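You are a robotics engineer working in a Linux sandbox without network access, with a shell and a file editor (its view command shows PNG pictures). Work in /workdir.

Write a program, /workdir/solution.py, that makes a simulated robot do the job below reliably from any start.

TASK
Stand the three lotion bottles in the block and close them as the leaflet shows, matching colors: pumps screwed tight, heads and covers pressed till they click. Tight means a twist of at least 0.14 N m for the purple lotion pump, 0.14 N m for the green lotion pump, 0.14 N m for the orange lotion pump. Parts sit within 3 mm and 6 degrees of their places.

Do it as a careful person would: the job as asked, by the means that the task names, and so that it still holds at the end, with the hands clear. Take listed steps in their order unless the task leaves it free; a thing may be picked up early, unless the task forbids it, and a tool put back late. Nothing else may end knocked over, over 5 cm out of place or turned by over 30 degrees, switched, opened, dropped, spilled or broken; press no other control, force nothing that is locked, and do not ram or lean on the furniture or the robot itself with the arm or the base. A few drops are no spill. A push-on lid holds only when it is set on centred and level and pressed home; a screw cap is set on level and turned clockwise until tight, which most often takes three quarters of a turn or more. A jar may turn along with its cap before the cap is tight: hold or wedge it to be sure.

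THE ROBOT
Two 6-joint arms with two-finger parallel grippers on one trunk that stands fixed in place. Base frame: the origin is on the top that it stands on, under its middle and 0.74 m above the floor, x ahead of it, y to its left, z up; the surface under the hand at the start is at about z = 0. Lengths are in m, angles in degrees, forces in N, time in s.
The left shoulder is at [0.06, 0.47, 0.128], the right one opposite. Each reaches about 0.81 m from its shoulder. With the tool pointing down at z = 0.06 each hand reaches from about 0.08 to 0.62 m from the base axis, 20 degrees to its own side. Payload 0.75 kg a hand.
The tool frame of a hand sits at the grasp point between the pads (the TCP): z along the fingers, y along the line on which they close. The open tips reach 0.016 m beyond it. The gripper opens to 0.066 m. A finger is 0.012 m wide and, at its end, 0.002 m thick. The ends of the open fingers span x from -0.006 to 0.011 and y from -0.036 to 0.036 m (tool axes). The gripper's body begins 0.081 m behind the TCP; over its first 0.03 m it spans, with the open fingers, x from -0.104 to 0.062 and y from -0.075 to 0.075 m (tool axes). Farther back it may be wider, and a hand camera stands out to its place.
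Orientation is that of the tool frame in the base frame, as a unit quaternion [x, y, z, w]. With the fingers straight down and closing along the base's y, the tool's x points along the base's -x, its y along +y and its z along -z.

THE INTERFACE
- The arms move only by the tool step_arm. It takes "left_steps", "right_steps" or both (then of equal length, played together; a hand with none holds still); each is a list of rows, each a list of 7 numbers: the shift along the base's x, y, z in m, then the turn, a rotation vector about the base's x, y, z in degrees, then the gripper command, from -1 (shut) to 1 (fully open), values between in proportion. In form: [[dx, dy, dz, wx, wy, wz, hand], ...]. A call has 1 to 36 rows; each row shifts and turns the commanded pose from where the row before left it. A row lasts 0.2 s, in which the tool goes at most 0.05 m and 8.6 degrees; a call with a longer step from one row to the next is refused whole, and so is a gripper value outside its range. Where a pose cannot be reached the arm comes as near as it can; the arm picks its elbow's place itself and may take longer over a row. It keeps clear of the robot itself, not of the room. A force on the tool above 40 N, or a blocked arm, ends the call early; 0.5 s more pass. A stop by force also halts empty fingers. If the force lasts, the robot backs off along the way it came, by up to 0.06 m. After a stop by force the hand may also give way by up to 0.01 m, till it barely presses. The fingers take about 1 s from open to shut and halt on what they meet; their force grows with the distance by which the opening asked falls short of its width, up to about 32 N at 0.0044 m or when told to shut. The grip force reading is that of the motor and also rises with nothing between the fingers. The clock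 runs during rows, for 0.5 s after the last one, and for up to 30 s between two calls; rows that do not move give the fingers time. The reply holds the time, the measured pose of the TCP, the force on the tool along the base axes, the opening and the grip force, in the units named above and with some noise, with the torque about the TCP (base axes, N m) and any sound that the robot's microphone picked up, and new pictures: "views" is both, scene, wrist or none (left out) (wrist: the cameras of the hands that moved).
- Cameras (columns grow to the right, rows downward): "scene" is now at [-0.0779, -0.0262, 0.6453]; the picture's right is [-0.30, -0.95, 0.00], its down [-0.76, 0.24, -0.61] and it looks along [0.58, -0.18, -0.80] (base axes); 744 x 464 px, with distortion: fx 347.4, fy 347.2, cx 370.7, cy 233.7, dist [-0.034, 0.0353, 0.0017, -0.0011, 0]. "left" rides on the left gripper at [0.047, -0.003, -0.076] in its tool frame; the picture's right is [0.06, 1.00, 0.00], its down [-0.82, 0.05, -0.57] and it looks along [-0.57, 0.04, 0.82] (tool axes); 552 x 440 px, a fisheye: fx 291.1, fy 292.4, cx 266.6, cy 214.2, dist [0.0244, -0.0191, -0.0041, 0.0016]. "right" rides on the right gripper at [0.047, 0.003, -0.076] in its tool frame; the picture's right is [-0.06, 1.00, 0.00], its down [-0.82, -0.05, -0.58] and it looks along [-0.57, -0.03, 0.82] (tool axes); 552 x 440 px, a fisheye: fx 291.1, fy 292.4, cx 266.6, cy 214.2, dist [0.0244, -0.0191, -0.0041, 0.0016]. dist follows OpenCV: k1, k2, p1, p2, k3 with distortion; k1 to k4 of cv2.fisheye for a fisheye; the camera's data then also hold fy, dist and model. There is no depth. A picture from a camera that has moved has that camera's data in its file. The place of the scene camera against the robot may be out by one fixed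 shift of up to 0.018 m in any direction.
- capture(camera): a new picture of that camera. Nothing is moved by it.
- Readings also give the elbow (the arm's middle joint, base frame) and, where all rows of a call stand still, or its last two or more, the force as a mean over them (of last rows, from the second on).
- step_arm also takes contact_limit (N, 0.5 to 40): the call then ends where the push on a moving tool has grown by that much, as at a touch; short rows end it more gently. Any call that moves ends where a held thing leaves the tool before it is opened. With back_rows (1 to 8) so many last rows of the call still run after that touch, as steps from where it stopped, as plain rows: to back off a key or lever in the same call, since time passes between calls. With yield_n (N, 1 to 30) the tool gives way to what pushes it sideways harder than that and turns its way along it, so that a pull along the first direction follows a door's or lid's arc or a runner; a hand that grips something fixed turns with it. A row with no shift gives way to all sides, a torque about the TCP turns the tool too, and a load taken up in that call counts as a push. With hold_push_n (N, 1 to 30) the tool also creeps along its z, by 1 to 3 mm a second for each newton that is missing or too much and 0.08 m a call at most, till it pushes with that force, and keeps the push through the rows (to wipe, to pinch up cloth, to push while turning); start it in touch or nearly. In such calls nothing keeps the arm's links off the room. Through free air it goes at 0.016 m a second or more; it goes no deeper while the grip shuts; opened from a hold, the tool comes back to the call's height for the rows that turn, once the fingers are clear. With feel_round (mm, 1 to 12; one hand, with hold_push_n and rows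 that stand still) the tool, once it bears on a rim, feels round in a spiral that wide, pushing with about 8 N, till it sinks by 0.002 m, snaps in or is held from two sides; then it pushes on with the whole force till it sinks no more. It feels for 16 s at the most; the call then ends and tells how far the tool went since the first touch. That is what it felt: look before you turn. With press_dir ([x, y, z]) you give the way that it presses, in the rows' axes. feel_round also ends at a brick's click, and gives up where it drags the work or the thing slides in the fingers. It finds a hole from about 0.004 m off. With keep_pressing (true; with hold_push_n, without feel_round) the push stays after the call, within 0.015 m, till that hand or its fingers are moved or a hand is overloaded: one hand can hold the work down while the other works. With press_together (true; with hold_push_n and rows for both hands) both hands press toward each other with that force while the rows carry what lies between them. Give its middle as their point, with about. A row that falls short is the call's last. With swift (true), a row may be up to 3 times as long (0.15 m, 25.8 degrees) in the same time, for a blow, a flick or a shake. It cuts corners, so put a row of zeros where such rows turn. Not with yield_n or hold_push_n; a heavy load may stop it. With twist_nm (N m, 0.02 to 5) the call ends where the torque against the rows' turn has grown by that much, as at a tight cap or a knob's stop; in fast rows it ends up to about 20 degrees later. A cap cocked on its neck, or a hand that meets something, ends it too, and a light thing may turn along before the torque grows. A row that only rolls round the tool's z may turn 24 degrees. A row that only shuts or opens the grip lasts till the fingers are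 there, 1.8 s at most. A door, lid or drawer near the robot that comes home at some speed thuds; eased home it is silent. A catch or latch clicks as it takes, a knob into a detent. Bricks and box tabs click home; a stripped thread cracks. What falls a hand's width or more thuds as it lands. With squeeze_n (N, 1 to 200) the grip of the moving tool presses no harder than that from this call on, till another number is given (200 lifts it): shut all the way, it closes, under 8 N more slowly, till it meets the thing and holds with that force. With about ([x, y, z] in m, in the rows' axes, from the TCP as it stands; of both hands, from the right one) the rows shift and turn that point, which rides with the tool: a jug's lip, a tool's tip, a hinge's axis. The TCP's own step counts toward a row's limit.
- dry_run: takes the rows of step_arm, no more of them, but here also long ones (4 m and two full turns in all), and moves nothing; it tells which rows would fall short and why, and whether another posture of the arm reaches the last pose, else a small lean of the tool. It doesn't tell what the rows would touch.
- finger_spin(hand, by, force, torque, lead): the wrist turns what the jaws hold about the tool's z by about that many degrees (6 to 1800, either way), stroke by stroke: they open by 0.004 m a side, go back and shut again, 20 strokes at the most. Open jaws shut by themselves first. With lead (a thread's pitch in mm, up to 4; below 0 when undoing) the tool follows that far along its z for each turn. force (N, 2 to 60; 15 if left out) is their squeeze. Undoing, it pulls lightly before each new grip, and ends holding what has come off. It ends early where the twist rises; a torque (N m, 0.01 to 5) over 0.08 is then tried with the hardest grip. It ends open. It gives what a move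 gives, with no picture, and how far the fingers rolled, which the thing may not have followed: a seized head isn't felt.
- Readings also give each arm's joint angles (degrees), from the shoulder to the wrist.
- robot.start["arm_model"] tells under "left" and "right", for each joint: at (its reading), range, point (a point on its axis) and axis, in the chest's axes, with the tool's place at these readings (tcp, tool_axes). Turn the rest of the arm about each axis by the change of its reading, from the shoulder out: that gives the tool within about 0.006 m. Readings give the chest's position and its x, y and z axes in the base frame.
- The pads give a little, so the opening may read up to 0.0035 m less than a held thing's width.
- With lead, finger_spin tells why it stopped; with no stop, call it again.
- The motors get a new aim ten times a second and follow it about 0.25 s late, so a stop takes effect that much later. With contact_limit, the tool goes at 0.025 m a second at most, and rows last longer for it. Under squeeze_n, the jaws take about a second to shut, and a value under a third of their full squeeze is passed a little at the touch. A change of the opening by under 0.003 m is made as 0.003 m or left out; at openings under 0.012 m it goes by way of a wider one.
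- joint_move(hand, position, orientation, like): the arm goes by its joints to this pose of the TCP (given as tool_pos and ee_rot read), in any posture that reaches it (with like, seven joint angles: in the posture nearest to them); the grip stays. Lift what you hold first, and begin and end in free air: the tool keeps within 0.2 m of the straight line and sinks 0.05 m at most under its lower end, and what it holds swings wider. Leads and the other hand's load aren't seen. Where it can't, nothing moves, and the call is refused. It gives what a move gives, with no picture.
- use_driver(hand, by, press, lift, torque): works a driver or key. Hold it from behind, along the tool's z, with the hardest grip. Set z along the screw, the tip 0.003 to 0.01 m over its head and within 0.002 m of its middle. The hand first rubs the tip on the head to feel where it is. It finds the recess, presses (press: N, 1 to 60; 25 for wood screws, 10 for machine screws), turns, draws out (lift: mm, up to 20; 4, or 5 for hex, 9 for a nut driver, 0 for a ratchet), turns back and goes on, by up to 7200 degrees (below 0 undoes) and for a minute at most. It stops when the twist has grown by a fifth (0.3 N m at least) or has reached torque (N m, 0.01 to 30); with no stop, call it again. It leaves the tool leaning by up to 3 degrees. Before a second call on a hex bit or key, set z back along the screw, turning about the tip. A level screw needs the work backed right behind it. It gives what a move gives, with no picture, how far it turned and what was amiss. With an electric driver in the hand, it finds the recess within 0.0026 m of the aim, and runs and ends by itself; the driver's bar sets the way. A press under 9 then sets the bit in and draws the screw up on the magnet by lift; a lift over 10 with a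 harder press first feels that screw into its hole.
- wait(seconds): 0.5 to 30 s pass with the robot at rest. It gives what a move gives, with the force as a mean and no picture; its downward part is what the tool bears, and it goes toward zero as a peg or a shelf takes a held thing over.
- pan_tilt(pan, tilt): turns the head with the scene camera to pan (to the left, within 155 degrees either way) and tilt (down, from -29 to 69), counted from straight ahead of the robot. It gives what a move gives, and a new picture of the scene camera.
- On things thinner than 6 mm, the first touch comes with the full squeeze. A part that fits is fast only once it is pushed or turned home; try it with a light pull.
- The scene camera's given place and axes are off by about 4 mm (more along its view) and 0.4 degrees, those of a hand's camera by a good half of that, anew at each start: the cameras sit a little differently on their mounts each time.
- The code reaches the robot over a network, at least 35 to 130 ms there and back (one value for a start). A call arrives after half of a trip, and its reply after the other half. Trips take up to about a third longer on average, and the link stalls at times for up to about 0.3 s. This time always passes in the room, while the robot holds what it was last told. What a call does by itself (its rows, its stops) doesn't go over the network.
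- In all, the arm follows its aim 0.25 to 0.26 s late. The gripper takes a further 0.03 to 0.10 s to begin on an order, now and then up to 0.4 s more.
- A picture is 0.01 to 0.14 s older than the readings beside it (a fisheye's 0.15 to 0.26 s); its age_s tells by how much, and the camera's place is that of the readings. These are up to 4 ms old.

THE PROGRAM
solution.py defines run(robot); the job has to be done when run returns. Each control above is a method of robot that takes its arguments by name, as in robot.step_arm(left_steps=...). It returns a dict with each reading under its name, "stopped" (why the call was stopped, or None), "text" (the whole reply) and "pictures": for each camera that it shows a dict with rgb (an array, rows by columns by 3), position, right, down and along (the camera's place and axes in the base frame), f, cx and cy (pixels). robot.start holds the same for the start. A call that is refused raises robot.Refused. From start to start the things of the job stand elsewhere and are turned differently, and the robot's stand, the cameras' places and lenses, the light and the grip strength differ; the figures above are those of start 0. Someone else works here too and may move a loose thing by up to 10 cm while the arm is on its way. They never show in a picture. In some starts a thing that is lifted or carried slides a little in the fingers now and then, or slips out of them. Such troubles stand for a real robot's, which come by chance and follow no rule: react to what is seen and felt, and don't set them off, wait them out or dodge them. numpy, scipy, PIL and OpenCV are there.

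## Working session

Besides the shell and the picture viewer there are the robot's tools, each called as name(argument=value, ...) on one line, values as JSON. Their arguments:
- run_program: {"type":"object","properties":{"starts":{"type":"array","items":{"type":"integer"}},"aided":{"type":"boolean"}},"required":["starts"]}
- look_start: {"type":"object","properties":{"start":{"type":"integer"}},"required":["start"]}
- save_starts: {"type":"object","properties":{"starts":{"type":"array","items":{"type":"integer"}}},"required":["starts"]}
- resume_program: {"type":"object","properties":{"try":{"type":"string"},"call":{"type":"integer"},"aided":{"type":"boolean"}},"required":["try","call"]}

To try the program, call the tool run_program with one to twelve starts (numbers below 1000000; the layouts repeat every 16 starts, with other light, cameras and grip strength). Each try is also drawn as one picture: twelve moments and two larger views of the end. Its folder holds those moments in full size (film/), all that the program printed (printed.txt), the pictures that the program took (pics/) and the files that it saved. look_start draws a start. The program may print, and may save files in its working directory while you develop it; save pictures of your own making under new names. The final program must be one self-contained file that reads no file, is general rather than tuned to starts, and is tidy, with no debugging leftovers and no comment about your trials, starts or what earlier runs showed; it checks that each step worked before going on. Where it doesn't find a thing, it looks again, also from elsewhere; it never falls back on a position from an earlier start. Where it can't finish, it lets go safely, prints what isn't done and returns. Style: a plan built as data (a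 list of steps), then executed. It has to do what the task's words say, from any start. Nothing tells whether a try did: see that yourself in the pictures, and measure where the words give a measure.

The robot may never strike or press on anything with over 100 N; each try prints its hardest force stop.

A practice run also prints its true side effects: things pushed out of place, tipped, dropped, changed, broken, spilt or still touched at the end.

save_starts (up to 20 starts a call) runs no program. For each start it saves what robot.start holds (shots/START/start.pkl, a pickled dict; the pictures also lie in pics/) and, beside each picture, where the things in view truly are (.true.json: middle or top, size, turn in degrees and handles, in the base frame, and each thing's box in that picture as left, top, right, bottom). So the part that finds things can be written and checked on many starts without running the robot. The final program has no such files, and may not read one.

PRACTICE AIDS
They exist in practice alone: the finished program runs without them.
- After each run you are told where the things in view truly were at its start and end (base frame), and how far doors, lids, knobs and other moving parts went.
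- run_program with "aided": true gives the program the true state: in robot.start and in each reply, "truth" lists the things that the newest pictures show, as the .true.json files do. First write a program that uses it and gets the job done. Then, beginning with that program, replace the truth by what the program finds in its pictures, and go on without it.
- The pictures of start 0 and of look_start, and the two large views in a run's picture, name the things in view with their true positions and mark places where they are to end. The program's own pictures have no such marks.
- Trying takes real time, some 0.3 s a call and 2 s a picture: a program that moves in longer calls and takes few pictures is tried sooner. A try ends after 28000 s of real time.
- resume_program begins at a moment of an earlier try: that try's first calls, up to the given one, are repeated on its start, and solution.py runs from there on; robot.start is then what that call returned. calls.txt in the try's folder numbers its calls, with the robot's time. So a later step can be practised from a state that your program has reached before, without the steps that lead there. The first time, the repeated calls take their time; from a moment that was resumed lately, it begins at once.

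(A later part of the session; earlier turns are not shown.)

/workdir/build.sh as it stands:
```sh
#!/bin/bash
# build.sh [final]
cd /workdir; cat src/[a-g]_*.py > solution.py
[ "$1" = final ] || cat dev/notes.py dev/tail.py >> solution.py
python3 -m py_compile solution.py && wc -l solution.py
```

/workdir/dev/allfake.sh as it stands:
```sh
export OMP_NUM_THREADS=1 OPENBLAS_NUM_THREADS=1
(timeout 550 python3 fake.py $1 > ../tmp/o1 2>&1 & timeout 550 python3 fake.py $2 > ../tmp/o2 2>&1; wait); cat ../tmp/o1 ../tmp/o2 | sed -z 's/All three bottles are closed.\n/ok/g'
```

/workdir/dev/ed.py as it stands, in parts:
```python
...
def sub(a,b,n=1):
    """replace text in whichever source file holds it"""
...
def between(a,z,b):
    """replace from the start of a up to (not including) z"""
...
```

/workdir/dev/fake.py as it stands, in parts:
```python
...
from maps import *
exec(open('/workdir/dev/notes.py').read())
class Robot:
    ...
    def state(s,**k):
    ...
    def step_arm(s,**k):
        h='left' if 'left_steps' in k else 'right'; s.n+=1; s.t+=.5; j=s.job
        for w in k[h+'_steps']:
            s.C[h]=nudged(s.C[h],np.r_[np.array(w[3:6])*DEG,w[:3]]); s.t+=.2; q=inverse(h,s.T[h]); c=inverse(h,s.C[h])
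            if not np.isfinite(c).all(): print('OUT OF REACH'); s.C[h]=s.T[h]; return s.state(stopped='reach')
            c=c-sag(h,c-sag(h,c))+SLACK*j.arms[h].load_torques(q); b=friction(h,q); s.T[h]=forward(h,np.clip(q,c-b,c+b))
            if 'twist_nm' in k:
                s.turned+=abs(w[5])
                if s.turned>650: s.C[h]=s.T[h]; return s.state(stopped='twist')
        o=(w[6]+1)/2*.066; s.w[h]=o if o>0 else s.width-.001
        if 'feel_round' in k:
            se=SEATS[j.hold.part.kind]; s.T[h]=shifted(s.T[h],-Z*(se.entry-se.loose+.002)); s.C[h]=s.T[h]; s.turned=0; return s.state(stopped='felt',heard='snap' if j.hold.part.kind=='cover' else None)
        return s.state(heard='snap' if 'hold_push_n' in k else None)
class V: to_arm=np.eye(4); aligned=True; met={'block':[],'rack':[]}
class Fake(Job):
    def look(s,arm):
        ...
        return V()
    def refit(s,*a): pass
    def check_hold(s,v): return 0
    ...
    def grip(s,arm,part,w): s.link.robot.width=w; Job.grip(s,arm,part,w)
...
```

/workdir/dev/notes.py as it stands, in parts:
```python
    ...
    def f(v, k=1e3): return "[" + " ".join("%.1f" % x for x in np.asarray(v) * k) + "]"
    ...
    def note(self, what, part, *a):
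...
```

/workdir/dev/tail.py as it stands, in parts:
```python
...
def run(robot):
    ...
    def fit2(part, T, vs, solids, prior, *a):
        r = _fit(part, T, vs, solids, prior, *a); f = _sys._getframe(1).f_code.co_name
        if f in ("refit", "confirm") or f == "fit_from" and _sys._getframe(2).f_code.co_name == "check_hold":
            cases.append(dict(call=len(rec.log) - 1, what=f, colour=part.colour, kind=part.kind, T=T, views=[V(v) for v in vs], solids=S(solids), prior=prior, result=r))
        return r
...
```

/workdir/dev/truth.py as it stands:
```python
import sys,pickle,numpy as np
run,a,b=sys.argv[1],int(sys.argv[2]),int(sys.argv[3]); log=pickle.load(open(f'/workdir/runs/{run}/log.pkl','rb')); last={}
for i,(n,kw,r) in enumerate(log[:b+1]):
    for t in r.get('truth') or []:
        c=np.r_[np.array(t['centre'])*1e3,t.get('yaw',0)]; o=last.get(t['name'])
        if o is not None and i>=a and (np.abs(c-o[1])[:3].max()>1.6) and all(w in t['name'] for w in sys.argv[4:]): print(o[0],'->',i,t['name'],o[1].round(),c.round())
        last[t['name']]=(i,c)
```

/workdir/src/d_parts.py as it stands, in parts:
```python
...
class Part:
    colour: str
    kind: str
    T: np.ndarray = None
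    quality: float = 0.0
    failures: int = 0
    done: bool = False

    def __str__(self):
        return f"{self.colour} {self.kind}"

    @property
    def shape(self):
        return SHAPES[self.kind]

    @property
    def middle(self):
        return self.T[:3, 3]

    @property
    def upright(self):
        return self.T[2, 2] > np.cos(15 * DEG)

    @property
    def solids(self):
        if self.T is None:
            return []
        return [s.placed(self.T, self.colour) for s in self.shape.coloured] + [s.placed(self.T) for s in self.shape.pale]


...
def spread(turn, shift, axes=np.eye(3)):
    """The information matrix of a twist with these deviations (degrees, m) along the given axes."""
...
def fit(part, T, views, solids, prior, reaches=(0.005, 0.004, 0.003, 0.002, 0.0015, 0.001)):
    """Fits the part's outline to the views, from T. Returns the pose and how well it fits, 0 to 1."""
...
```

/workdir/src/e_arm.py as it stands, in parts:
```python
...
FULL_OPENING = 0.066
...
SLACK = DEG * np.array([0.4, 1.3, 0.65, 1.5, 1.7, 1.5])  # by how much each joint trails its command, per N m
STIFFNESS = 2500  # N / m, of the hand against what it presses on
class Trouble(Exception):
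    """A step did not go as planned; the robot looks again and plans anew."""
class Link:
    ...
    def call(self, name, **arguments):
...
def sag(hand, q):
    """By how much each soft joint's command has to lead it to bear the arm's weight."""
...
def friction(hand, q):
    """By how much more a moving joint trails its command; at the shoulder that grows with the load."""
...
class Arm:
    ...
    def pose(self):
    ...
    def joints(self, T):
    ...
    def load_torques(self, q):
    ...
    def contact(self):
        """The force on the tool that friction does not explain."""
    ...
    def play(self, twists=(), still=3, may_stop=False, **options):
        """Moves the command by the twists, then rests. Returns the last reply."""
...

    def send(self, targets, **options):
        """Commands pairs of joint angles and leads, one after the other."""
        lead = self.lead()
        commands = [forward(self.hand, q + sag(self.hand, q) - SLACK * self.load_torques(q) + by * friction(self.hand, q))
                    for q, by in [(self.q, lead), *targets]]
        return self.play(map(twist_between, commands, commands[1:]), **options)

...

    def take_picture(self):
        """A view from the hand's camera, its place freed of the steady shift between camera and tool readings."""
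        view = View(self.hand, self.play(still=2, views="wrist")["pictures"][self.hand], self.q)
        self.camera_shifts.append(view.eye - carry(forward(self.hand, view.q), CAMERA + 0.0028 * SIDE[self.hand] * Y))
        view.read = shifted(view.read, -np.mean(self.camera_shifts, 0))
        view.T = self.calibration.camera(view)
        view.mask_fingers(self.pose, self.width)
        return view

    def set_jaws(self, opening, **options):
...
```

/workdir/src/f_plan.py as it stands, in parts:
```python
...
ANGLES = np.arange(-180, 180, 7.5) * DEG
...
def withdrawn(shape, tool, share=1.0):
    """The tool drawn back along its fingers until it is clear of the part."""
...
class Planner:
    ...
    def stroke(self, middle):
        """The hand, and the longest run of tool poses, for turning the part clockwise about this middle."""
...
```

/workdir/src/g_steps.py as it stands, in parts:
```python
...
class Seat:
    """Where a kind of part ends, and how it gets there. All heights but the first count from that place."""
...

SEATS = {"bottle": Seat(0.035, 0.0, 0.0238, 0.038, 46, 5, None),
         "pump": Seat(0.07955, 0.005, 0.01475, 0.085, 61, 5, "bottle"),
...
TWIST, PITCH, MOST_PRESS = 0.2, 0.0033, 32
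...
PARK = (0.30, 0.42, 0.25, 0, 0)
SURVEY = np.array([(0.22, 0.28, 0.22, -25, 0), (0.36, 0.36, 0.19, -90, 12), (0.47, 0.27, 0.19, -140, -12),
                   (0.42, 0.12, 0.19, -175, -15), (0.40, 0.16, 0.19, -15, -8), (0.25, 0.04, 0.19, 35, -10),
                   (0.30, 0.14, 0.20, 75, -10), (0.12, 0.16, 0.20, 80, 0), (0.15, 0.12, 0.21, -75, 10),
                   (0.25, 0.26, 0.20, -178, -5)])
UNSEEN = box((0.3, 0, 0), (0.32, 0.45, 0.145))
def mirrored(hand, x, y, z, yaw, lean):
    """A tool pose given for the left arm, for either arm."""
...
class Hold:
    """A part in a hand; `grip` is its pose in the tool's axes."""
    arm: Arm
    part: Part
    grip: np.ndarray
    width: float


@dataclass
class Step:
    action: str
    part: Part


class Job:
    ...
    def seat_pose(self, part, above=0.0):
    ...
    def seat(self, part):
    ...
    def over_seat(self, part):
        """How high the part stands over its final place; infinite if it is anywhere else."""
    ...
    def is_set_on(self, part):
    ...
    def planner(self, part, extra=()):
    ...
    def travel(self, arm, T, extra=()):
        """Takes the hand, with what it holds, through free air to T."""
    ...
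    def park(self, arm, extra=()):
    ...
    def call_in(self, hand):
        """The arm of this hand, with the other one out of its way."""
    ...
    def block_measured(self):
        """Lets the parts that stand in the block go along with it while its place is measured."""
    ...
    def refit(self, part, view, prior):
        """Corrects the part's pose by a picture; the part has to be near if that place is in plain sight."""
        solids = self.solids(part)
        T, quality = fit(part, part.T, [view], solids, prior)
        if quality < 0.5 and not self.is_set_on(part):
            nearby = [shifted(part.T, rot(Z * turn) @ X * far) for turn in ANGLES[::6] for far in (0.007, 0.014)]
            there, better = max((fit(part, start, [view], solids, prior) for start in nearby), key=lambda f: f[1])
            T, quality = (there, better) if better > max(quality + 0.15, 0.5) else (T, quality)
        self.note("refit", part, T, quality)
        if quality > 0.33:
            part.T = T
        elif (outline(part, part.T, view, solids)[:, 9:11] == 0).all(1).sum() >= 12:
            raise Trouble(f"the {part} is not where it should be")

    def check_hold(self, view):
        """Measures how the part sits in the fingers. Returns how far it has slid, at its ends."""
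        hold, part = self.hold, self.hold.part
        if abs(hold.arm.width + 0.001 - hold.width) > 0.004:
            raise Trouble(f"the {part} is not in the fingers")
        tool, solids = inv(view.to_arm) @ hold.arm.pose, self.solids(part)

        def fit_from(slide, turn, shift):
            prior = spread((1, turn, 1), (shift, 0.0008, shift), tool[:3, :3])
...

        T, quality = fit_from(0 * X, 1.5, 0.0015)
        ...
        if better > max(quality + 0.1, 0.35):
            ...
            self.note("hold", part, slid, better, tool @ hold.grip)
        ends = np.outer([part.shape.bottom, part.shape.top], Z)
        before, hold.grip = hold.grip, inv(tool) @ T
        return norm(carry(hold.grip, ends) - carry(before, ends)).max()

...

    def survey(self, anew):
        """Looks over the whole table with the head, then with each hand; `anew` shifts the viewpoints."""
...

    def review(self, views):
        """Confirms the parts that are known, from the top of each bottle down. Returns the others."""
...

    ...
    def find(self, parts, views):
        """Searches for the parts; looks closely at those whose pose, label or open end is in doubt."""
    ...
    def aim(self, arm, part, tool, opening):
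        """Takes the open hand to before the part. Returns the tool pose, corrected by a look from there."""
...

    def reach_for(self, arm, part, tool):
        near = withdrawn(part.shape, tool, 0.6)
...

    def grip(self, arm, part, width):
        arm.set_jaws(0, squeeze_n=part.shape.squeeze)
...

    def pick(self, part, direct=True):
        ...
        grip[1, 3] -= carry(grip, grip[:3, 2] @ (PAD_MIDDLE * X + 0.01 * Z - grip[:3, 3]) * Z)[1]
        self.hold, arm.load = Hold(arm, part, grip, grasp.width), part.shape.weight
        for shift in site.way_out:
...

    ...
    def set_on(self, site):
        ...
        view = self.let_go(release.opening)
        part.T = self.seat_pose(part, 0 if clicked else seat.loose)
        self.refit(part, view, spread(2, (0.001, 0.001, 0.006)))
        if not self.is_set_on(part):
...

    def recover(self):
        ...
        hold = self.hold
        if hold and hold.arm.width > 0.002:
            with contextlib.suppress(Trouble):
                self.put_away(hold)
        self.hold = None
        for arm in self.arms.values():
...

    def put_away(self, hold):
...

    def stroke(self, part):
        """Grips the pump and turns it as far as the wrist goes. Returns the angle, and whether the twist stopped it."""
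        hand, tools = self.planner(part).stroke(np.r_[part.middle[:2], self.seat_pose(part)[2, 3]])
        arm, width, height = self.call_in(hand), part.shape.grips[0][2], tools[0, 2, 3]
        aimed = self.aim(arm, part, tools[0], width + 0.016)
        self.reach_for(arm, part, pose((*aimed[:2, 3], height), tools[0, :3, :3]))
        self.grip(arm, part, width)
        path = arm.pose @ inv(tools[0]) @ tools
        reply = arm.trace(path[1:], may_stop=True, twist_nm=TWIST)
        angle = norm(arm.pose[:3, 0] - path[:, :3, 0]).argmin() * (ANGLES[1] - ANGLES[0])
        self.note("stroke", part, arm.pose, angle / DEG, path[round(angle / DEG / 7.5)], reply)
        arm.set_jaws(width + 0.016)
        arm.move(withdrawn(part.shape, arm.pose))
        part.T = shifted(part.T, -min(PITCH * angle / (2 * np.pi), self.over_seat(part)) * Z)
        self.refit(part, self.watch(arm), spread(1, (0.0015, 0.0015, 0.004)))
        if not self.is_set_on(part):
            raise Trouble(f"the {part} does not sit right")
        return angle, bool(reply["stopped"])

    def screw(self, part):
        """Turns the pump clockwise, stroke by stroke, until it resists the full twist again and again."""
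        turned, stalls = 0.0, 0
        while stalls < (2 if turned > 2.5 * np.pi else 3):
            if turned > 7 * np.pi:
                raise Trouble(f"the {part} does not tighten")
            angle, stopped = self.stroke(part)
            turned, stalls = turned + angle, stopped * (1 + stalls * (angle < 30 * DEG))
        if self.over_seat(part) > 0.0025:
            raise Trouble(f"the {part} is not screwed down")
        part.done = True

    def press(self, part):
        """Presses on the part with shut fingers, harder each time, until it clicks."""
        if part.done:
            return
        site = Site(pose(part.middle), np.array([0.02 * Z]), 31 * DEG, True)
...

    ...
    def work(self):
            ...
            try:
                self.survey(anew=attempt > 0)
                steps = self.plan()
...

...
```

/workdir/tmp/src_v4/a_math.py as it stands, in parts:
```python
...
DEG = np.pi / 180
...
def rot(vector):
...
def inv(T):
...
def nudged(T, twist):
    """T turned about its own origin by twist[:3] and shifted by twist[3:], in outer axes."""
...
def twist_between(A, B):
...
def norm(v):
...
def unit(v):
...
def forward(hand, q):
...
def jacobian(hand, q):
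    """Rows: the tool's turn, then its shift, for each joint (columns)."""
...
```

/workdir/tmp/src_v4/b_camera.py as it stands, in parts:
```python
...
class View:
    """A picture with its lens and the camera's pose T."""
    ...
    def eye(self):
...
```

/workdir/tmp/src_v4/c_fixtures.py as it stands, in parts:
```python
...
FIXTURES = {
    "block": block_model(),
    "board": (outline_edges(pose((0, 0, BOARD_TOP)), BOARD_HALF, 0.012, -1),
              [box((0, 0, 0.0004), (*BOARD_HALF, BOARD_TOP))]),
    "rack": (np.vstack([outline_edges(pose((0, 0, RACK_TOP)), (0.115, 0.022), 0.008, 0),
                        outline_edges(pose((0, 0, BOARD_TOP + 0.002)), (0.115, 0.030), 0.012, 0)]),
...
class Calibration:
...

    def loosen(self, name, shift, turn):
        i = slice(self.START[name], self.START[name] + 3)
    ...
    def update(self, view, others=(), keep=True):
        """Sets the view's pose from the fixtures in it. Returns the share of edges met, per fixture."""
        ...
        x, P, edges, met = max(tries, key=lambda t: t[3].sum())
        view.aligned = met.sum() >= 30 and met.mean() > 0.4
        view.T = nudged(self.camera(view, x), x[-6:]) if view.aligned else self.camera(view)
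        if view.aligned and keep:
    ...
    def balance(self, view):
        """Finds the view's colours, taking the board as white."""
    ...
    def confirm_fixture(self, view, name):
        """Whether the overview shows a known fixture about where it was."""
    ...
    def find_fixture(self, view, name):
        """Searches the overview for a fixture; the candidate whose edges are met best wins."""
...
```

```bash
cd /workdir && cat > tmp/e1.py <<'E'
import sys; sys.path.insert(0,'/workdir/dev')
from ed import *
# --- calibration
sub('''    def loosen(self, name, shift, turn):''','''    def forget(self, hand):
        i = slice(self.START[hand], self.START[hand] + 18)
        self.x[i], self.P[i], self.P[:, i] = 0, 0, 0
        self.P[i, i] = np.diag(self.ARM ** 2)

    def loosen(self, name, shift, turn):''')
sub('''        view.aligned = met.sum() >= 30 and met.mean() > 0.4
''','''        view.aligned = met.sum() >= (160 if doubt > 2.5 * DEG else 30) and met.mean() > 0.4
''')
sub('''SURVEY = np.array([(0.22, 0.28, 0.22, -25, 0), (0.36, 0.36, 0.19, -90, 12), (0.47, 0.27, 0.19, -140, -12),
                   (0.42, 0.12, 0.19, -175, -15), (0.40, 0.16, 0.19, -15, -8), (0.25, 0.04, 0.19, 35, -10),
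                   (0.30, 0.14, 0.20, 75, -10), (0.12, 0.16, 0.20, 80, 0), (0.15, 0.12, 0.21, -75, 10),
                   (0.25, 0.26, 0.20, -178, -5)])''','''SURVEY = np.array([(0.36, 0.36, 0.19, -90, 12), (0.47, 0.27, 0.19, -140, -12), (0.42, 0.12, 0.19, -175, -15),
                   (0.40, 0.16, 0.19, -15, -8), (0.25, 0.04, 0.19, 35, -10), (0.30, 0.14, 0.20, 75, -10),
                   (0.12, 0.16, 0.20, 80, 0), (0.15, 0.12, 0.21, -75, 10), (0.25, 0.26, 0.20, -178, -5),
                   (0.22, 0.28, 0.22, -25, 0)])''')
between('''    def survey(self, anew):''','''    def review(self, views):''','''    def sweep(self, arm, attempt):
        """Takes the hand's camera over its half of the table; later attempts vary the viewpoints."""
        arm.opening, views = FULL_OPENING, []
        for stop in SURVEY + (attempt > 0) * self.chance.uniform(-1, 1, SURVEY.shape) * [0.025, 0.04, 0, 12, 4]:
            with contextlib.suppress(Trouble):
                self.travel(arm, mirrored(arm.hand, *stop), [UNSEEN])
                views.append(self.look(arm))
        self.park(arm, [UNSEEN])
        met = np.concatenate([[0], *(m for view in views for m in view.met.values())])
        if met.mean() < 0.68 - 0.04 * attempt:
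            self.calibration.forget(arm.hand)
            raise Trouble(f"the {arm.hand} camera's pictures do not agree")
        return views

    def survey(self, attempt):
        """Looks over the whole table with the head, then with each hand, and finds all parts."""
        for arm in self.arms.values():
            self.park(arm, [UNSEEN])
        pan = 4 + (attempt > 0) * self.chance.uniform(-4, 4)
        overview = View("scene", self.link.call("pan_tilt", pan=pan, tilt=54)["pictures"]["scene"])
        self.calibration.balance(overview)
        with self.block_measured():
            for name in FIXTURES:
                if not (self.calibration.confirm_fixture(overview, name) or self.calibration.find_fixture(overview, name)):
                    raise Trouble(f"the {name} was not found")
        views = [overview] + [view for arm in self.arms.values() for view in self.sweep(arm, attempt)]
        for view in views:
            self.calibration.update(view, keep=False)
            self.calibration.balance(view)
        self.find(self.review(views), views)
        for part in self.parts.values():
            part.gap = min(part.gap, self.over_seat(part))

''')
sub('self.survey(anew=attempt > 0)','self.survey(attempt)')
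# --- screwing
sub('''    quality: float = 0.0
    failures: int = 0''','''    quality: float = 0.0
    gap: float = np.inf  # how far it has yet to go down on its seat
    failures: int = 0''')
sub('''        part.T = self.seat_pose(part, 0 if clicked else seat.loose)
''','''        part.gap = 0 if clicked else seat.loose
        part.T = self.seat_pose(part, part.gap)
''')
between('''    def stroke(self, part):
        """Grips''','''    def press(self, part):''','''    def stroke(self, part):
        """Grips the pump and turns it as far as the wrist goes. Returns the angle, and whether the twist stopped it."""
        part.T = self.seat_pose(part, max(part.gap, 0))
        hand, tools = self.planner(part).stroke(self.seat_pose(part)[:3, 3])
        arm, width = self.call_in(hand), part.shape.grips[0][2]
        aimed = self.aim(arm, part, tools[0], width + 0.016)
        if part.quality < 0.25 or not self.is_set_on(part):
            raise Trouble(f"the {part} does not sit right")
        tools = tools + pose((aimed - tools[0])[:3, 3] * [1, 1, 0]) - np.eye(4)
        self.reach_for(arm, part, tools[0], 0.0012, 0.003)
        path = arm.pose @ inv(tools[0]) @ tools
        twists = arm.commands(arm.leading(arm.joint_path(path[1:])))
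        self.grip(arm, part, width)
        reply = arm.play(twists, may_stop=True, twist_nm=TWIST, hold_push_n=3, press_dir=[0, 0, -1])
        done = norm(arm.pose[:3, 0] - path[:, :3, 0]).argmin()
        self.note("stroke", part, arm.pose, done * 7.5, path[done], reply)
        angle = ANGLES[done] - ANGLES[0]
        part.gap -= PITCH * angle / (2 * np.pi)
        arm.set_jaws(width + 0.016)
        arm.move(withdrawn(part.shape, tools[done]))
        return angle, bool(reply["stopped"])

    def screw(self, part):
        """Turns the pump clockwise, stroke by stroke, until it is down and resists the full twist twice running."""
        turned, stalls = 0.0, 0
        while stalls < 2:
            if turned > 7 * np.pi:
                raise Trouble(f"the {part} does not tighten")
            angle, stopped = self.stroke(part)
            turned, stalls = turned + angle, stopped * (1 + stalls * (angle < 30 * DEG))
        if part.gap > 0.0018:
            raise Trouble(f"the {part} is not screwed down")
        part.T, part.done = self.seat_pose(part), True

''')
sub('''        self.note("refit", part, T, quality)
        if quality > 0.33:''','''        self.note("refit", part, T, quality)
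        part.quality = quality
        if quality > 0.33:''')
between('''    def reach_for(self, arm, part, tool):''','''    def grip(self''','''    def reach_for(self, arm, part, tool, across=0.001, along=0.0012):
        near = withdrawn(part.shape, tool, 0.6)
        arm.move(near)
        arm.settle(near, 0.0015, 0.006, 2)
        arm.move(withdrawn(part.shape, tool, 0.04), 0.005)
        arm.settle(tool, across, along)

''')
# --- arm
between('''    def send(self, targets, **options):''','''    def take_picture(self):''','''    def commands(self, targets):
        """The twists that take the command through pairs of joint angles and leads."""
        poses = [forward(self.hand, q + sag(self.hand, q) - SLACK * self.load_torques(q) + by * friction(self.hand, q))
                 for q, by in [(self.q, self.lead()), *targets]]
        return list(map(twist_between, poses, poses[1:]))

    def leading(self, path):
        """Pairs each posture of a path with the leads that get the joints there."""
        lead = self.lead()
        for q, step in zip(path, np.diff(path, axis=0, prepend=[self.q])):
            lead = np.where(np.abs(step) > 0.02 * DEG, np.sign(step), lead)
            yield q, lead

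    def joint_path(self, poses):
        path = self.joints(np.array(poses))
        if not np.isfinite(path).all() or np.abs(np.diff(path, axis=0, prepend=[self.q])).max() > 45 * DEG:
            raise Trouble("a pose is out of reach")
        return path

    def follow(self, path, **options):
        """Runs through a list of joint angles."""
        return self.play(self.commands(self.leading(path)), **options)

    def move(self, T, pace=0.008, **options):
        """Goes straight to T, by `pace` in each row."""
        start = self.pose
        step = twist_between(start, T)
        n = int(max(norm(step[3:]), norm(step[:3]) / 8) / pace) + 1
        return self.follow(self.joint_path([nudged(start, step * k / n) for k in range(1, n + 1)]), **options)

    def settle(self, T, across, along, rounds=8):
        """Corrects the command until the tool rests at T, sparing the sticky shoulder; gives way to what it touches."""
        limits = np.r_[[1.2 * DEG] * 3, across, across, along]
        for _ in range(rounds):
            lead, force, q, miss = self.lead(), self.contact(), self.q, twist_between(self.pose, T) / limits
            if norm(force) > 4:
                self.play([np.r_[0 * Z, force / STIFFNESS]])
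                break
            if max(norm(miss[:3]), norm(miss[3:5]), abs(miss[5])) < 1:
                break
            for used in (np.arange(6) != 1, np.ones(6)):
                J = jacobian(self.hand, q) / limits[:, None] * used
                step = np.linalg.solve(J.T @ J + 0.05 / DEG ** 2 * np.eye(6), J.T @ miss)
                if norm(miss - J @ step) < 0.7:
                    break
            off = np.abs(J * step).max(0) > 0.3
            self.play(self.commands([(q + 0.9 * off * step, np.where(off, np.sign(step), 0.7 * lead))]))
        miss = twist_between(self.pose, T)
        if norm(miss[3:5]) > 0.005 or abs(miss[5]) > along + 0.004:
            raise Trouble("the hand could not be brought into place")

''')
# --- slips and slides
sub('''        if hold and hold.arm.width > 0.002:
            with contextlib.suppress(Trouble):
                self.put_away(hold)
        self.hold = None''','''        if hold and hold.is_firm and "left the tool" not in str(self.link.state["stopped"]):
            with contextlib.suppress(Trouble):
                self.put_away(hold)
        if self.hold:
            self.hold, hold.part.T = None, None''')
sub('''    grip: np.ndarray
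    width: float

''','''    grip: np.ndarray
    width: float
    down: np.ndarray = None  # where gravity pointed, in the tool's axes, when the part was last seen

    @property
    def is_firm(self):
        return abs(self.arm.width + 0.001 - self.width) < 0.004

''')
between('''        if abs(hold.arm.width + 0.001 - hold.width) > 0.004:''','''        ends = np.outer([part.shape.bottom''','''        if not hold.is_firm:
            raise Trouble(f"the {part} is not in the fingers")
        tool, solids = inv(view.to_arm) @ hold.arm.pose, self.solids(part)

        def best_fit(slides, turn, shift):
            prior = spread((1, turn, 1), (shift, 0.0008, shift), tool[:3, :3])
            reaches = (0.004, 0.003, 0.002, 0.0012, 0.0006)
            return max((fit(part, tool @ pose(s) @ hold.grip, [view], solids, prior, reaches) for s in slides), key=lambda f: f[1])

        down = unit(-tool[2, :3] * [1, 0, 1])
        ways = [down] + [hold.down] * bool(hold.down @ down < 0.98)
        T, quality = best_fit([0 * X], 1.5, 0.0015)
        self.note("hold", part, T, quality, tool @ hold.grip)
        for slides, turn, shift, gain, least in (
                ([way * far for way in ways for far in np.arange(0.004, 0.025, 0.004)], 2, 0.003, 0.1, 0.35),
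                ([rot(Y * way) @ X * 0.005 for way in ANGLES[::6]], 10, 0.005, 0.25, 0.6)):
            slid, better = best_fit(slides, turn, shift)
            if better > max(quality + gain, least):
                T, quality = slid, better
                self.note("hold", part, slid, better, tool @ hold.grip)
''')
sub('''        before, hold.grip = hold.grip, inv(tool) @ T
''','''        before, hold.grip, hold.down = hold.grip, inv(tool) @ T, down
''')
sub('Hold(arm, part, grip, grasp.width), part','Hold(arm, part, grip, grasp.width, unit(-tool[2, :3] * [1, 0, 1])), part')
sub('    down: np.ndarray = None  #','    down: np.ndarray  #')
sub('Seat(0.035, 0.0, 0.0238, 0.038, 46, 5, None)','Seat(0.035, 0.0, 0.0238, 0.05, 46, 5, None)')
E
python3 tmp/e1.py && sed -i 's/f == "fit_from" and _sys._getframe(2).f_code.co_name == "check_hold"/f == "<genexpr>" and _sys._getframe(2).f_code.co_name == "best_fit" and len(cases) < 1500/' dev/tail.py && ./build.sh && grep -n "\.trace(\|\.send(" src/*.py dev/fake.py dev/notes.py; cat dev/lib.py | head -30
```

```text
2159 solution.py
src/c_fixtures.py:271:        doubt = np.sqrt(np.trace((J @ self.P @ J.T)[:3, :3]))
import sys,os,pickle,json,time,glob,io,contextlib,copy
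for f in sorted(glob.glob('/workdir/src/[a-g]_*.py')): exec(compile(open(f).read(),f,'exec'),globals())
np.set_printoptions(precision=2,suppress=True,linewidth=200)
class End(BaseException): pass
class Replay:
    class Refused(Exception): pass
    def __init__(s,run,stop=10**9):
        s.dir=run if run[0]=='/' else '/workdir/runs/'+run; s.log=pickle.load(open(s.dir+'/log.pkl','rb')); s.i=0; s.stop=stop
        files={c:sorted(glob.glob(s.dir+f'/pics/*_{c}.png'),key=lambda f:int(os.path.basename(f).split('_')[0])) for c in('left','right','scene')}
        for n,kw,r in s.log:
            for c,p in r.get('pictures',{}).items(): p['file']=files[c].pop(0)
        s.start=s.load(s.log[0][2]); s.truth={}; s.note(s.start)
    def note(s,r):
        for t in r.get('truth') or []: s.truth[t['name']]=t
    def load(s,r):
        r=dict(r); r['pictures']={c:{**p,'rgb':cv2.imread(p['file'])[:,:,::-1].copy()} for c,p in r['pictures'].items()}; return r
    def __getattr__(s,name):
        if name.startswith('__'): raise AttributeError(name)
        def f(**kw):
            s.i+=1
            if s.i>=len(s.log) or s.i>s.stop: raise End('end')
            n,k,r=s.log[s.i]
            if n!=name or set(k)!=set(kw): raise End(f'diverged at {s.i}: {n} {list(k)} vs {name} {list(kw)}')
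            if 'refused' in r: raise s.Refused(r['refused'])
            s.note(r); return s.load(r)
        return f
def survey_run(s): return glob.glob(f'/workdir/runs/01[89]_start{s}')[0]
def survey_views(s):
    """calibration, views and truth from the recorded survey"""
    R=Replay(survey_run(s)); cache=f'/workdir/tmp/cal{s}.pkl'; views=[]
```

```bash
cd /workdir && cat > tmp/e1.py <<'E'
import sys; sys.path.insert(0,'/workdir/dev')
from ed import *
between('''        turned, stalls = 0.0, 0
''','''        if part.gap > 0.0018:''','''        stalls = 0
        for _ in range(16):
            angle, stalled = self.stroke(part)
            stalls = stalled * (1 + stalls * (angle < 30 * DEG))
            if stalls == 2:
                break
        else:
            raise Trouble(f"the {part} does not tighten")
''')
sub('return angle, bool(reply["stopped"])','return angle, "torque grew" in str(reply["stopped"])')
E
python3 tmp/e1.py && ./build.sh && sed -i "s/def refit(s,\*a): pass/def refit(s,p,\*a): p.quality=1/; s/stopped='twist'/stopped='torque grew'/; s/if s.turned>650/if s.turned>550/; s/heard='snap' if 'hold_push_n' in k else None/heard='snap' if 'hold_push_n' in k and 'twist_nm' not in k else None/" dev/fake.py && cd dev && bash allfake.sh "8 0 2 4 6 10 12 14" "3 9 1 5 7 11 13 15"
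```

```text
2161 solution.py
8 ok   cpu 47 t 912 calls 376 legs 18 [' set_aside green pump'] max cost 1.52
0 ok   cpu 23 t 739 calls 304 legs 13 [] max cost 0.62
2 ok   cpu 24 t 760 calls 307 legs 13 [' set_aside green pump'] max cost 0.94
4 ok   cpu 31 t 785 calls 325 legs 15 [] max cost 0.9
6 ok   cpu 44 t 833 calls 352 legs 17 [] max cost 0.97
10 ok   cpu 17 t 766 calls 318 legs 14 [] max cost 0.41
12 ok   cpu 36 t 824 calls 334 legs 15 [] max cost 0.86
14 ok   cpu 22 t 806 calls 333 legs 15 [] max cost 0.44
3 ok   cpu 40 t 764 calls 318 legs 14 [] max cost 1.2
9 ok   cpu 21 t 837 calls 347 legs 14 [' set_aside green pump'] max cost 0.62
1 ok   cpu 20 t 786 calls 322 legs 14 [] max cost 0.4
5 ok   cpu 21 t 735 calls 305 legs 13 [] max cost 0.36
7 ok   cpu 27 t 718 calls 301 legs 13 [] max cost 0.76
11 ok   cpu 18 t 779 calls 329 legs 13 [' set_aside green pump'] max cost 0.61
13 ok   cpu 10 t 721 calls 295 legs 12 [] max cost 0.22
15 ok   cpu 43 t 775 calls 321 legs 14 [] max cost 0.38
```

run_program(starts=[36,39,40,47], aided=true)

```text
start 36: the program ran to its end; ended at 2946 s after 1054 calls; force stops 0; side effects: none; picture: runs/026_start36/film.png
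truly, at the start (base frame, m): capping block middle [0.346, 0.09, 0.027], turned -90.0 degrees; purple lotion bottle middle [0.339, 0.285, 0.053], turned 151.0 degrees; green lotion bottle middle [0.221, 0.243, 0.053], turned -113.0 degrees; orange lotion bottle middle [0.451, 0.047, 0.053], turned -35.0 degrees; purple lotion pump middle [0.153, -0.118, 0.016], turned -34.0 degrees; purple pump head middle [0.224, 0.113, 0.019], turned 29.0 degrees; purple pump cover middle [0.392, -0.219, 0.027], turned -109.0 degrees; green lotion pump middle [0.45, -0.068, 0.025], turned -167.0 degrees; green pump head middle [0.189, 0.321, 0.019], turned -80.0 degrees; green pump cover middle [0.519, -0.186, 0.015], turned -92.0 degrees; orange lotion pump middle [0.438, 0.169, 0.025], turned -112.0 degrees; orange pump head middle [0.273, -0.05, 0.019], turned 84.0 degrees; orange pump cover middle [0.215, -0.197, 0.028], turned -76.0 degrees; pump rack middle [0.336, -0.11, 0.043], turned -90.0 degrees; white prep board middle [0.326, 0.09, 0.005], turned -90.0 degrees; guest towel middle [0.296, -0.403, 0.019], its own corners [[0.24, -0.293, 0.003], [0.224, -0.432, 0.019], [0.186, -0.512, 0.007], [0.315, -0.306, 0.05]], 33% lying open
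truly, at the end (base frame, m): capping block middle [0.348, 0.09, 0.027], turned -90.0 degrees; purple lotion bottle middle [0.356, 0.175, 0.063], turned -90.0 degrees; green lotion bottle middle [0.357, 0.089, 0.063], turned -90.0 degrees; orange lotion bottle middle [0.266, 0.068, 0.036], turned 169.0 degrees; purple lotion pump middle [0.356, 0.175, 0.081], turned 72.0 degrees; purple pump cover middle [0.356, 0.175, 0.127], turned -106.0 degrees; green lotion pump middle [0.357, 0.089, 0.081], turned 13.0 degrees; green pump cover middle [0.357, 0.089, 0.127], turned -136.0 degrees; orange lotion pump middle [0.249, 0.071, 0.033], turned 78.0 degrees; orange pump head middle [0.201, 0.08, 0.024], turned -94.0 degrees; orange pump cover middle [0.216, -0.197, 0.028], turned -76.0 degrees; guest towel middle [0.296, -0.403, 0.019], its own corners [[0.24, -0.293, 0.003], [0.224, -0.432, 0.019], [0.186, -0.512, 0.007], [0.315, -0.306, 0.05]], 33% lying open; pump rack middle [0.337, -0.11, 0.043], turned -90.0 degrees; white prep board middle [0.327, 0.09, 0.005], turned -90.0 degrees
Looking again: the orange head is not where it should be.
Looking again: the hand could not be brought into place.
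Looking again: the orange bottle was not found.
Looking again: no hand can take the orange bottle.
Looking again: no hand can take the orange bottle.
Looking again: no hand can take the orange bottle.
Looking again: no hand can take the orange bottle.
Looking again: no hand can take the orange bottle.
Looking again: the hand could not be brought into place.
Not done: orange bottle, orange pump, orange head, orange cover.
cpu 312 calls 1055

start 39: the program ran to its end; ended at 1527 s after 562 calls; force stops 0; side effects: none; picture: runs/026_start39/film.png
truly, at the start (base frame, m): capping block middle [0.346, 0.09, 0.027], turned -90.0 degrees; purple lotion bottle middle [0.315, 0.309, 0.053], turned -180.0 degrees; green lotion bottle middle [0.172, 0.253, 0.053], turned -156.0 degrees; orange lotion bottle middle [0.437, 0.27, 0.053], turned 25.0 degrees; purple lotion pump middle [0.222, -0.192, 0.025], turned -79.0 degrees; purple pump head middle [0.224, -0.025, 0.019], turned -111.0 degrees; purple pump cover middle [0.517, -0.157, 0.015], turned -83.0 degrees; green lotion pump middle [0.426, 0.005, 0.025], turned 173.0 degrees; green pump head middle [0.247, 0.228, 0.019], turned -141.0 degrees; green pump cover middle [0.383, -0.203, 0.027], turned 37.0 degrees; orange lotion pump middle [0.461, -0.129, 0.025], turned 171.0 degrees; orange pump head middle [0.223, 0.025, 0.019], turned 42.0 degrees; orange pump cover middle [0.277, -0.258, 0.018], turned -61.0 degrees; pump rack middle [0.336, -0.11, 0.043], turned -90.0 degrees; white prep board middle [0.326, 0.09, 0.005], turned -90.0 degrees; capping leaflet middle [0.593, 0.09, 0.133], turned -90.0 degrees
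truly, at the end (base frame, m): capping block middle [0.346, 0.09, 0.027], turned -90.0 degrees; purple lotion bottle middle [0.355, 0.175, 0.063], turned -90.0 degrees; green lotion bottle middle [0.355, 0.09, 0.063], turned -90.0 degrees; orange lotion bottle middle [0.355, 0.006, 0.063], turned -90.0 degrees; purple lotion pump middle [0.355, 0.175, 0.081], turned 154.0 degrees; purple pump cover middle [0.355, 0.175, 0.127], turned 28.0 degrees; green lotion pump middle [0.355, 0.09, 0.081], turned 23.0 degrees; green pump cover middle [0.355, 0.09, 0.127], turned 16.0 degrees; orange lotion pump middle [0.355, 0.006, 0.081], turned 90.0 degrees; orange pump cover middle [0.355, 0.006, 0.127], turned -76.0 degrees; guest towel middle [0.296, -0.403, 0.019], its own corners [[0.24, -0.293, 0.003], [0.224, -0.432, 0.019], [0.186, -0.512, 0.007], [0.315, -0.306, 0.05]], 33% lying open; pump rack middle [0.336, -0.11, 0.043], turned -90.0 degrees; white prep board middle [0.326, 0.09, 0.005], turned -90.0 degrees
Looking again: the left camera's pictures do not agree.
All three bottles are closed.
cpu 87 calls 563

start 40: the program ran to its end; ended at 2520 s after 868 calls; force stops 0; side effects: none; picture: runs/026_start40/film.png
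truly, at the start (base frame, m): capping block middle [0.346, 0.09, 0.027], turned -90.0 degrees; purple lotion bottle middle [0.455, 0.192, 0.053], turned -22.0 degrees; green lotion bottle middle [0.107, 0.226, 0.021], turned 40.0 degrees; orange lotion bottle middle [0.414, 0.291, 0.053], turned 38.0 degrees; purple lotion pump middle [0.214, -0.25, 0.016], turned 31.0 degrees; purple pump head middle [0.264, 0.001, 0.019], turned 37.0 degrees; purple pump cover middle [0.328, -0.27, 0.015], turned 1.0 degrees; green lotion pump middle [0.314, -0.075, 0.025], turned 133.0 degrees; green pump head middle [0.141, 0.205, 0.009], turned -75.0 degrees; green pump cover middle [0.519, -0.206, 0.015], turned -97.0 degrees; orange lotion pump middle [0.421, 0.017, 0.025], turned -179.0 degrees; orange pump head middle [0.249, -0.044, 0.019], turned 34.0 degrees; orange pump cover middle [0.186, -0.071, 0.028], turned 52.0 degrees; pump rack middle [0.336, -0.11, 0.043], turned -90.0 degrees; white prep board middle [0.326, 0.09, 0.005], turned -90.0 degrees; guest towel middle [0.296, -0.403, 0.019], its own corners [[0.24, -0.293, 0.003], [0.224, -0.432, 0.019], [0.186, -0.512, 0.007], [0.315, -0.306, 0.05]], 33% lying open
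truly, at the end (base frame, m): capping block middle [0.346, 0.091, 0.027], turned -90.0 degrees; purple lotion bottle middle [0.354, 0.176, 0.063], turned -90.0 degrees; green lotion bottle middle [0.354, 0.091, 0.063], turned -90.0 degrees; orange lotion bottle middle [0.355, 0.006, 0.063], turned -90.0 degrees; purple lotion pump middle [0.354, 0.176, 0.081], turned 73.0 degrees; purple pump cover middle [0.354, 0.176, 0.127], turned 175.0 degrees; green lotion pump middle [0.32, -0.08, 0.025], turned -42.0 degrees; green pump head middle [0.141, 0.205, 0.009], turned -75.0 degrees; green pump cover middle [0.519, -0.206, 0.015], turned -97.0 degrees; orange lotion pump middle [0.355, 0.006, 0.081], turned 114.0 degrees; orange pump cover middle [0.355, 0.006, 0.127], turned 65.0 degrees; guest towel middle [0.296, -0.399, 0.018], its own corners [[0.248, -0.291, 0.003], [0.222, -0.426, 0.019], [0.181, -0.503, 0.007], [0.32, -0.302, 0.039]], 33% lying open; pump rack middle [0.336, -0.111, 0.043], turned -90.0 degrees; white prep board middle [0.326, 0.09, 0.005], turned -90.0 degrees
Looking again: the hand could not be brought into place.
Looking again: the right arm was stopped: stopped in row 26 (right hand): the held thing left the tool; the commanded pose is now the measured one.
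Looking again: the block is not where it was.
Looking again: the hand could not be brought into place.
Looking again: the hand could not be brought into place.
Looking again: the hand could not be brought into place.
Looking again: the hand could not be brought into place.
Looking again: the hand could not be brought into place.
Not done: green pump, green head, green cover.
cpu 237 calls 869

start 47: the program ran to its end; ended at 1509 s after 564 calls; force stops 0; side effects: none; picture: runs/026_start47/film.png
truly, at the start (base frame, m): capping block middle [0.35, 0.121, 0.027], turned -73.0 degrees; purple lotion bottle middle [0.336, 0.305, 0.053], turned -90.0 degrees; green lotion bottle middle [0.17, 0.302, 0.053], turned -159.0 degrees; orange lotion bottle middle [0.407, 0.309, 0.053], turned 24.0 degrees; purple lotion pump middle [0.179, -0.159, 0.025], turned 160.0 degrees; purple pump head middle [0.147, -0.027, 0.009], turned 135.0 degrees; purple pump cover middle [0.471, -0.185, 0.027], turned 55.0 degrees; green lotion pump middle [0.417, -0.062, 0.025], turned 177.0 degrees; green pump head middle [0.18, 0.212, 0.019], turned -39.0 degrees; green pump cover middle [0.371, -0.194, 0.027], turned -84.0 degrees; orange lotion pump middle [0.309, -0.069, 0.025], turned -136.0 degrees; orange pump head middle [0.278, 0.284, 0.019], turned -8.0 degrees; orange pump cover middle [0.245, -0.235, 0.028], turned -94.0 degrees; white prep board middle [0.326, 0.09, 0.005], turned -90.0 degrees; pump rack middle [0.336, -0.11, 0.043], turned -90.0 degrees; capping leaflet middle [0.602, 0.105, 0.133], turned -90.0 degrees
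truly, at the end (base frame, m): capping block middle [0.351, 0.121, 0.027], turned -73.0 degrees; purple lotion bottle middle [0.334, 0.204, 0.063], turned -72.0 degrees; green lotion bottle middle [0.358, 0.123, 0.063], turned -74.0 degrees; orange lotion bottle middle [0.383, 0.042, 0.063], turned -73.0 degrees; purple lotion pump middle [0.334, 0.204, 0.081], turned 38.0 degrees; purple pump cover middle [0.334, 0.204, 0.127], turned 88.0 degrees; green lotion pump middle [0.358, 0.123, 0.081], turned 72.0 degrees; green pump cover middle [0.358, 0.123, 0.127], turned -162.0 degrees; orange lotion pump middle [0.383, 0.042, 0.081], turned 37.0 degrees; orange pump cover middle [0.383, 0.042, 0.127], turned -137.0 degrees; guest towel middle [0.296, -0.403, 0.019], its own corners [[0.24, -0.293, 0.003], [0.224, -0.432, 0.019], [0.186, -0.512, 0.007], [0.315, -0.306, 0.05]], 33% lying open; pump rack middle [0.336, -0.11, 0.043], turned -90.0 degrees; white prep board middle [0.326, 0.09, 0.005], turned -90.0 degrees
All three bottles are closed.
cpu 86 calls 565
```

```bash
cd /workdir && grep -n "trouble\|=====" runs/026_start36/dbg.txt | cut -c1-120 | head -70; python3 dev/truth.py 026_start36 0 1054 orange
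```

```text
65:54 t189 ===== place purple bottle
93:76 t250 ===== place green bottle
117:95 t303 ===== place orange bottle
141:121 t350 ===== place orange pump
189:161 t449 ===== screw orange pump
231:201 t555 ===== place purple pump
280:242 t670 ===== screw purple pump
321:278 t768 ===== place green pump
346:297 t814 ===== screw green pump
387:332 t906 ===== place purple head
413:353 t962 ===== press purple head
424:368 t988 ===== place orange head
449:388 t1039 ===== press orange head
459:403    trouble in execute : the orange head is not where it should be
500:446    trouble in travel : the right arm has no free way
511:448 t1195 ===== place green head
536:468 t1254 ===== press green head
546:486 t1285 ===== place orange head
565:506    trouble in settle : the hand could not be brought into place
566:506    trouble in execute : the hand could not be brought into place
585:527    trouble in travel : the left arm has no free way
631:563    trouble in execute : the orange bottle was not found
687:613 t1721 ===== place orange bottle
688:613    trouble in route : no hand can take the orange bottle
689:613    trouble in execute : no hand can take the orange bottle
743:659 t1852 ===== place orange bottle
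744:659    trouble in route : no hand can take the orange bottle
745:659    trouble in execute : no hand can take the orange bottle
797:706 t1986 ===== place orange bottle
798:706    trouble in route : no hand can take the orange bottle
799:706    trouble in execute : no hand can take the orange bottle
839:747    trouble in travel : the right arm has no free way
850:749 t2118 ===== place orange bottle
851:749    trouble in route : no hand can take the orange bottle
852:749    trouble in execute : no hand can take the orange bottle
904:795 t2249 ===== place orange bottle
905:795    trouble in route : no hand can take the orange bottle
906:795    trouble in execute : no hand can take the orange bottle
958:840 t2380 ===== place purple cover
977:860    trouble in settle : the hand could not be brought into place
978:860    trouble in execute : the hand could not be brought into place
1036:914 t2579 ===== place green cover
1083:960 t2704 ===== press green cover
1095:977 t2742 ===== place purple cover
1120:998 t2798 ===== press purple cover
101 -> 102 orange lotion bottle [451.  48.  53. -35.] [453.  45. 100. -35.]
103 -> 104 orange lotion bottle [453.  45. 101. -35.] [356.   6. 112. -90.]
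105 -> 106 orange lotion bottle [356.   6. 112. -90.] [354.   5. 110. -90.]
106 -> 107 orange lotion bottle [354.   5. 110. -90.] [354.   5.  97. -90.]
108 -> 109 orange lotion bottle [354.   5.  96. -90.] [354.   6.  91. -90.]
109 -> 110 orange lotion bottle [354.   6.  91. -90.] [355.   6.  93. -90.]
112 -> 113 orange lotion bottle [353.   6.  94. -90.] [354.   6.  92. -90.]
113 -> 114 orange lotion bottle [354.   6.  92. -90.] [354.   5.  96. -90.]
114 -> 115 orange lotion bottle [354.   5.  96. -90.] [354.   6.  91. -90.]
116 -> 117 orange lotion bottle [354.   5.  90. -90.] [355.   4.  63. -90.]
128 -> 129 orange lotion pump [ 438.  171.   25. -111.] [ 438.  170.   67. -114.]
130 -> 131 orange lotion pump [ 438.  170.   67. -114.] [228. 215.  58. 177.]
132 -> 133 orange lotion pump [228. 215.  58. 177.] [227. 215.  55. 176.]
133 -> 134 orange lotion pump [227. 215.  55. 176.] [227. 215.  30. 176.]
136 -> 137 orange lotion pump [228. 215.  29. 175.] [228. 215.  25. 176.]
148 -> 149 orange lotion pump [ 227.  215.   25. -179.] [ 226.  217.   67. -177.]
150 -> 151 orange lotion pump [ 226.  217.   68. -176.] [ 357.    5.  165. -176.]
152 -> 153 orange lotion pump [ 357.    5.  165. -176.] [ 354.    6.  164. -176.]
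153 -> 154 orange lotion pump [ 354.    6.  164. -176.] [ 353.    5.  100. -176.]
154 -> 155 orange lotion pump [ 353.    5.  100. -176.] [ 355.    5.  101. -176.]
155 -> 156 orange lotion pump [ 355.    5.  101. -176.] [ 355.    5.   99. -176.]
156 -> 157 orange lotion pump [ 355.    5.   99. -176.] [ 355.    6.   86. -176.]
171 -> 172 orange lotion pump [ 355.    6.   86. -176.] [355.   6.  84. -55.]
180 -> 181 orange lotion pump [354.   5.  84. -55.] [354.   5.  82.  66.]
375 -> 376 orange pump head [274. -50.  19.  86.] [275. -50.  55.  85.]
377 -> 378 orange pump head [275. -50.  56.  85.] [355.   5. 154. 132.]
380 -> 381 orange pump head [356.   5. 154. 131.] [355.   5. 147. 131.]
381 -> 382 orange pump head [355.   5. 147. 131.] [355.   6. 144. 131.]
382 -> 383 orange pump head [355.   6. 144. 131.] [354.   6. 136. 131.]
383 -> 384 orange pump head [354.   6. 136. 131.] [354.   5. 131. 132.]
397 -> 398 orange lotion bottle [354.   5.  63. -90.] [355.   3.  63. -90.]
397 -> 398 orange lotion pump [354.   5.  81.   6.] [355.   3.  81.   5.]
397 -> 398 orange pump head [354.   5. 131. 132.] [355.   2. 131. 132.]
399 -> 400 orange pump head [355.   2. 131. 132.] [355.   4. 130. 133.]
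400 -> 401 orange pump head [355.   4. 130. 133.] [355.   6. 130. 133.]
495 -> 496 orange lotion bottle [355.   5.  63. -90.] [355.   6.  92. -90.]
495 -> 496 orange lotion pump [356.   5.  81.   5.] [355.   6. 110.   5.]
495 -> 496 orange pump head [356.   6. 130. 132.] [356.   7. 159. 132.]
497 -> 498 orange lotion bottle [355.   5.  93. -90.] [ 359.   13.   89. -135.]
497 -> 498 orange lotion pump [355.   5. 111.   5.] [357.  11. 107. -39.]
497 -> 498 orange pump head [356.   6. 160. 132.] [353.   4. 156.  87.]
499 -> 500 orange lotion bottle [ 359.   13.   89. -135.] [ 359.   14.   86. -135.]
499 -> 500 orange lotion pump [357.  11. 107. -39.] [358.  11. 104. -39.]
499 -> 500 orange pump head [354.   4. 156.  87.] [354.   5. 153.  87.]
503 -> 504 orange lotion bottle [ 359.   14.   87. -135.] [ 361.   14.   87. -135.]
503 -> 504 orange pump head [354.   5. 153.  87.] [356.   5. 153.  87.]
504 -> 505 orange pump head [356.   5. 153.  87.] [354.   4. 153.  87.]
506 -> 507 orange lotion bottle [ 360.   13.   87. -134.] [ 277.   59.   52. -100.]
506 -> 507 orange lotion pump [358.  11. 104. -39.] [260.  66.  53.  67.]
506 -> 507 orange pump head [354.   4. 153.  87.] [ 214.   83.   59. -137.]
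507 -> 508 orange lotion bottle [ 277.   59.   52. -100.] [ 276.   59.   42. -141.]
507 -> 508 orange lotion pump [260.  66.  53.  67.] [259.  65.  38.  74.]
507 -> 508 orange pump head [ 214.   83.   59. -137.] [ 213.   80.   29. -106.]
508 -> 509 orange lotion bottle [ 276.   59.   42. -141.] [ 278.   55.   43. -137.]
508 -> 509 orange lotion pump [259.  65.  38.  74.] [261.  60.  39.  79.]
508 -> 509 orange pump head [ 213.   80.   29. -106.] [213.  72.  28. -93.]
509 -> 510 orange lotion bottle [ 278.   55.   43. -137.] [281.  57.  53. -70.]
509 -> 510 orange lotion pump [261.  60.  39.  79.] [264.  62.  57.  72.]
509 -> 510 orange pump head [213.  72.  28. -93.] [ 217.   76.   66. -138.]
511 -> 512 orange lotion bottle [281.  57.  54. -69.] [ 277.   60.   37. -180.]
511 -> 512 orange lotion pump [264.  62.  57.  72.] [260.  65.  34.  73.]
511 -> 512 orange pump head [ 217.   76.   67. -138.] [ 213.   79.   25. -102.]
558 -> 559 orange lotion bottle [ 277.   60.   37. -180.] [ 267.   67.   36. -180.]
558 -> 559 orange lotion pump [260.  65.  34.  73.] [250.  70.  33.  78.]
558 -> 559 orange pump head [ 213.   79.   25. -102.] [201.  80.  26. -98.]
560 -> 561 orange pump head [201.  80.  26. -98.] [201.  81.  24. -96.]
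```

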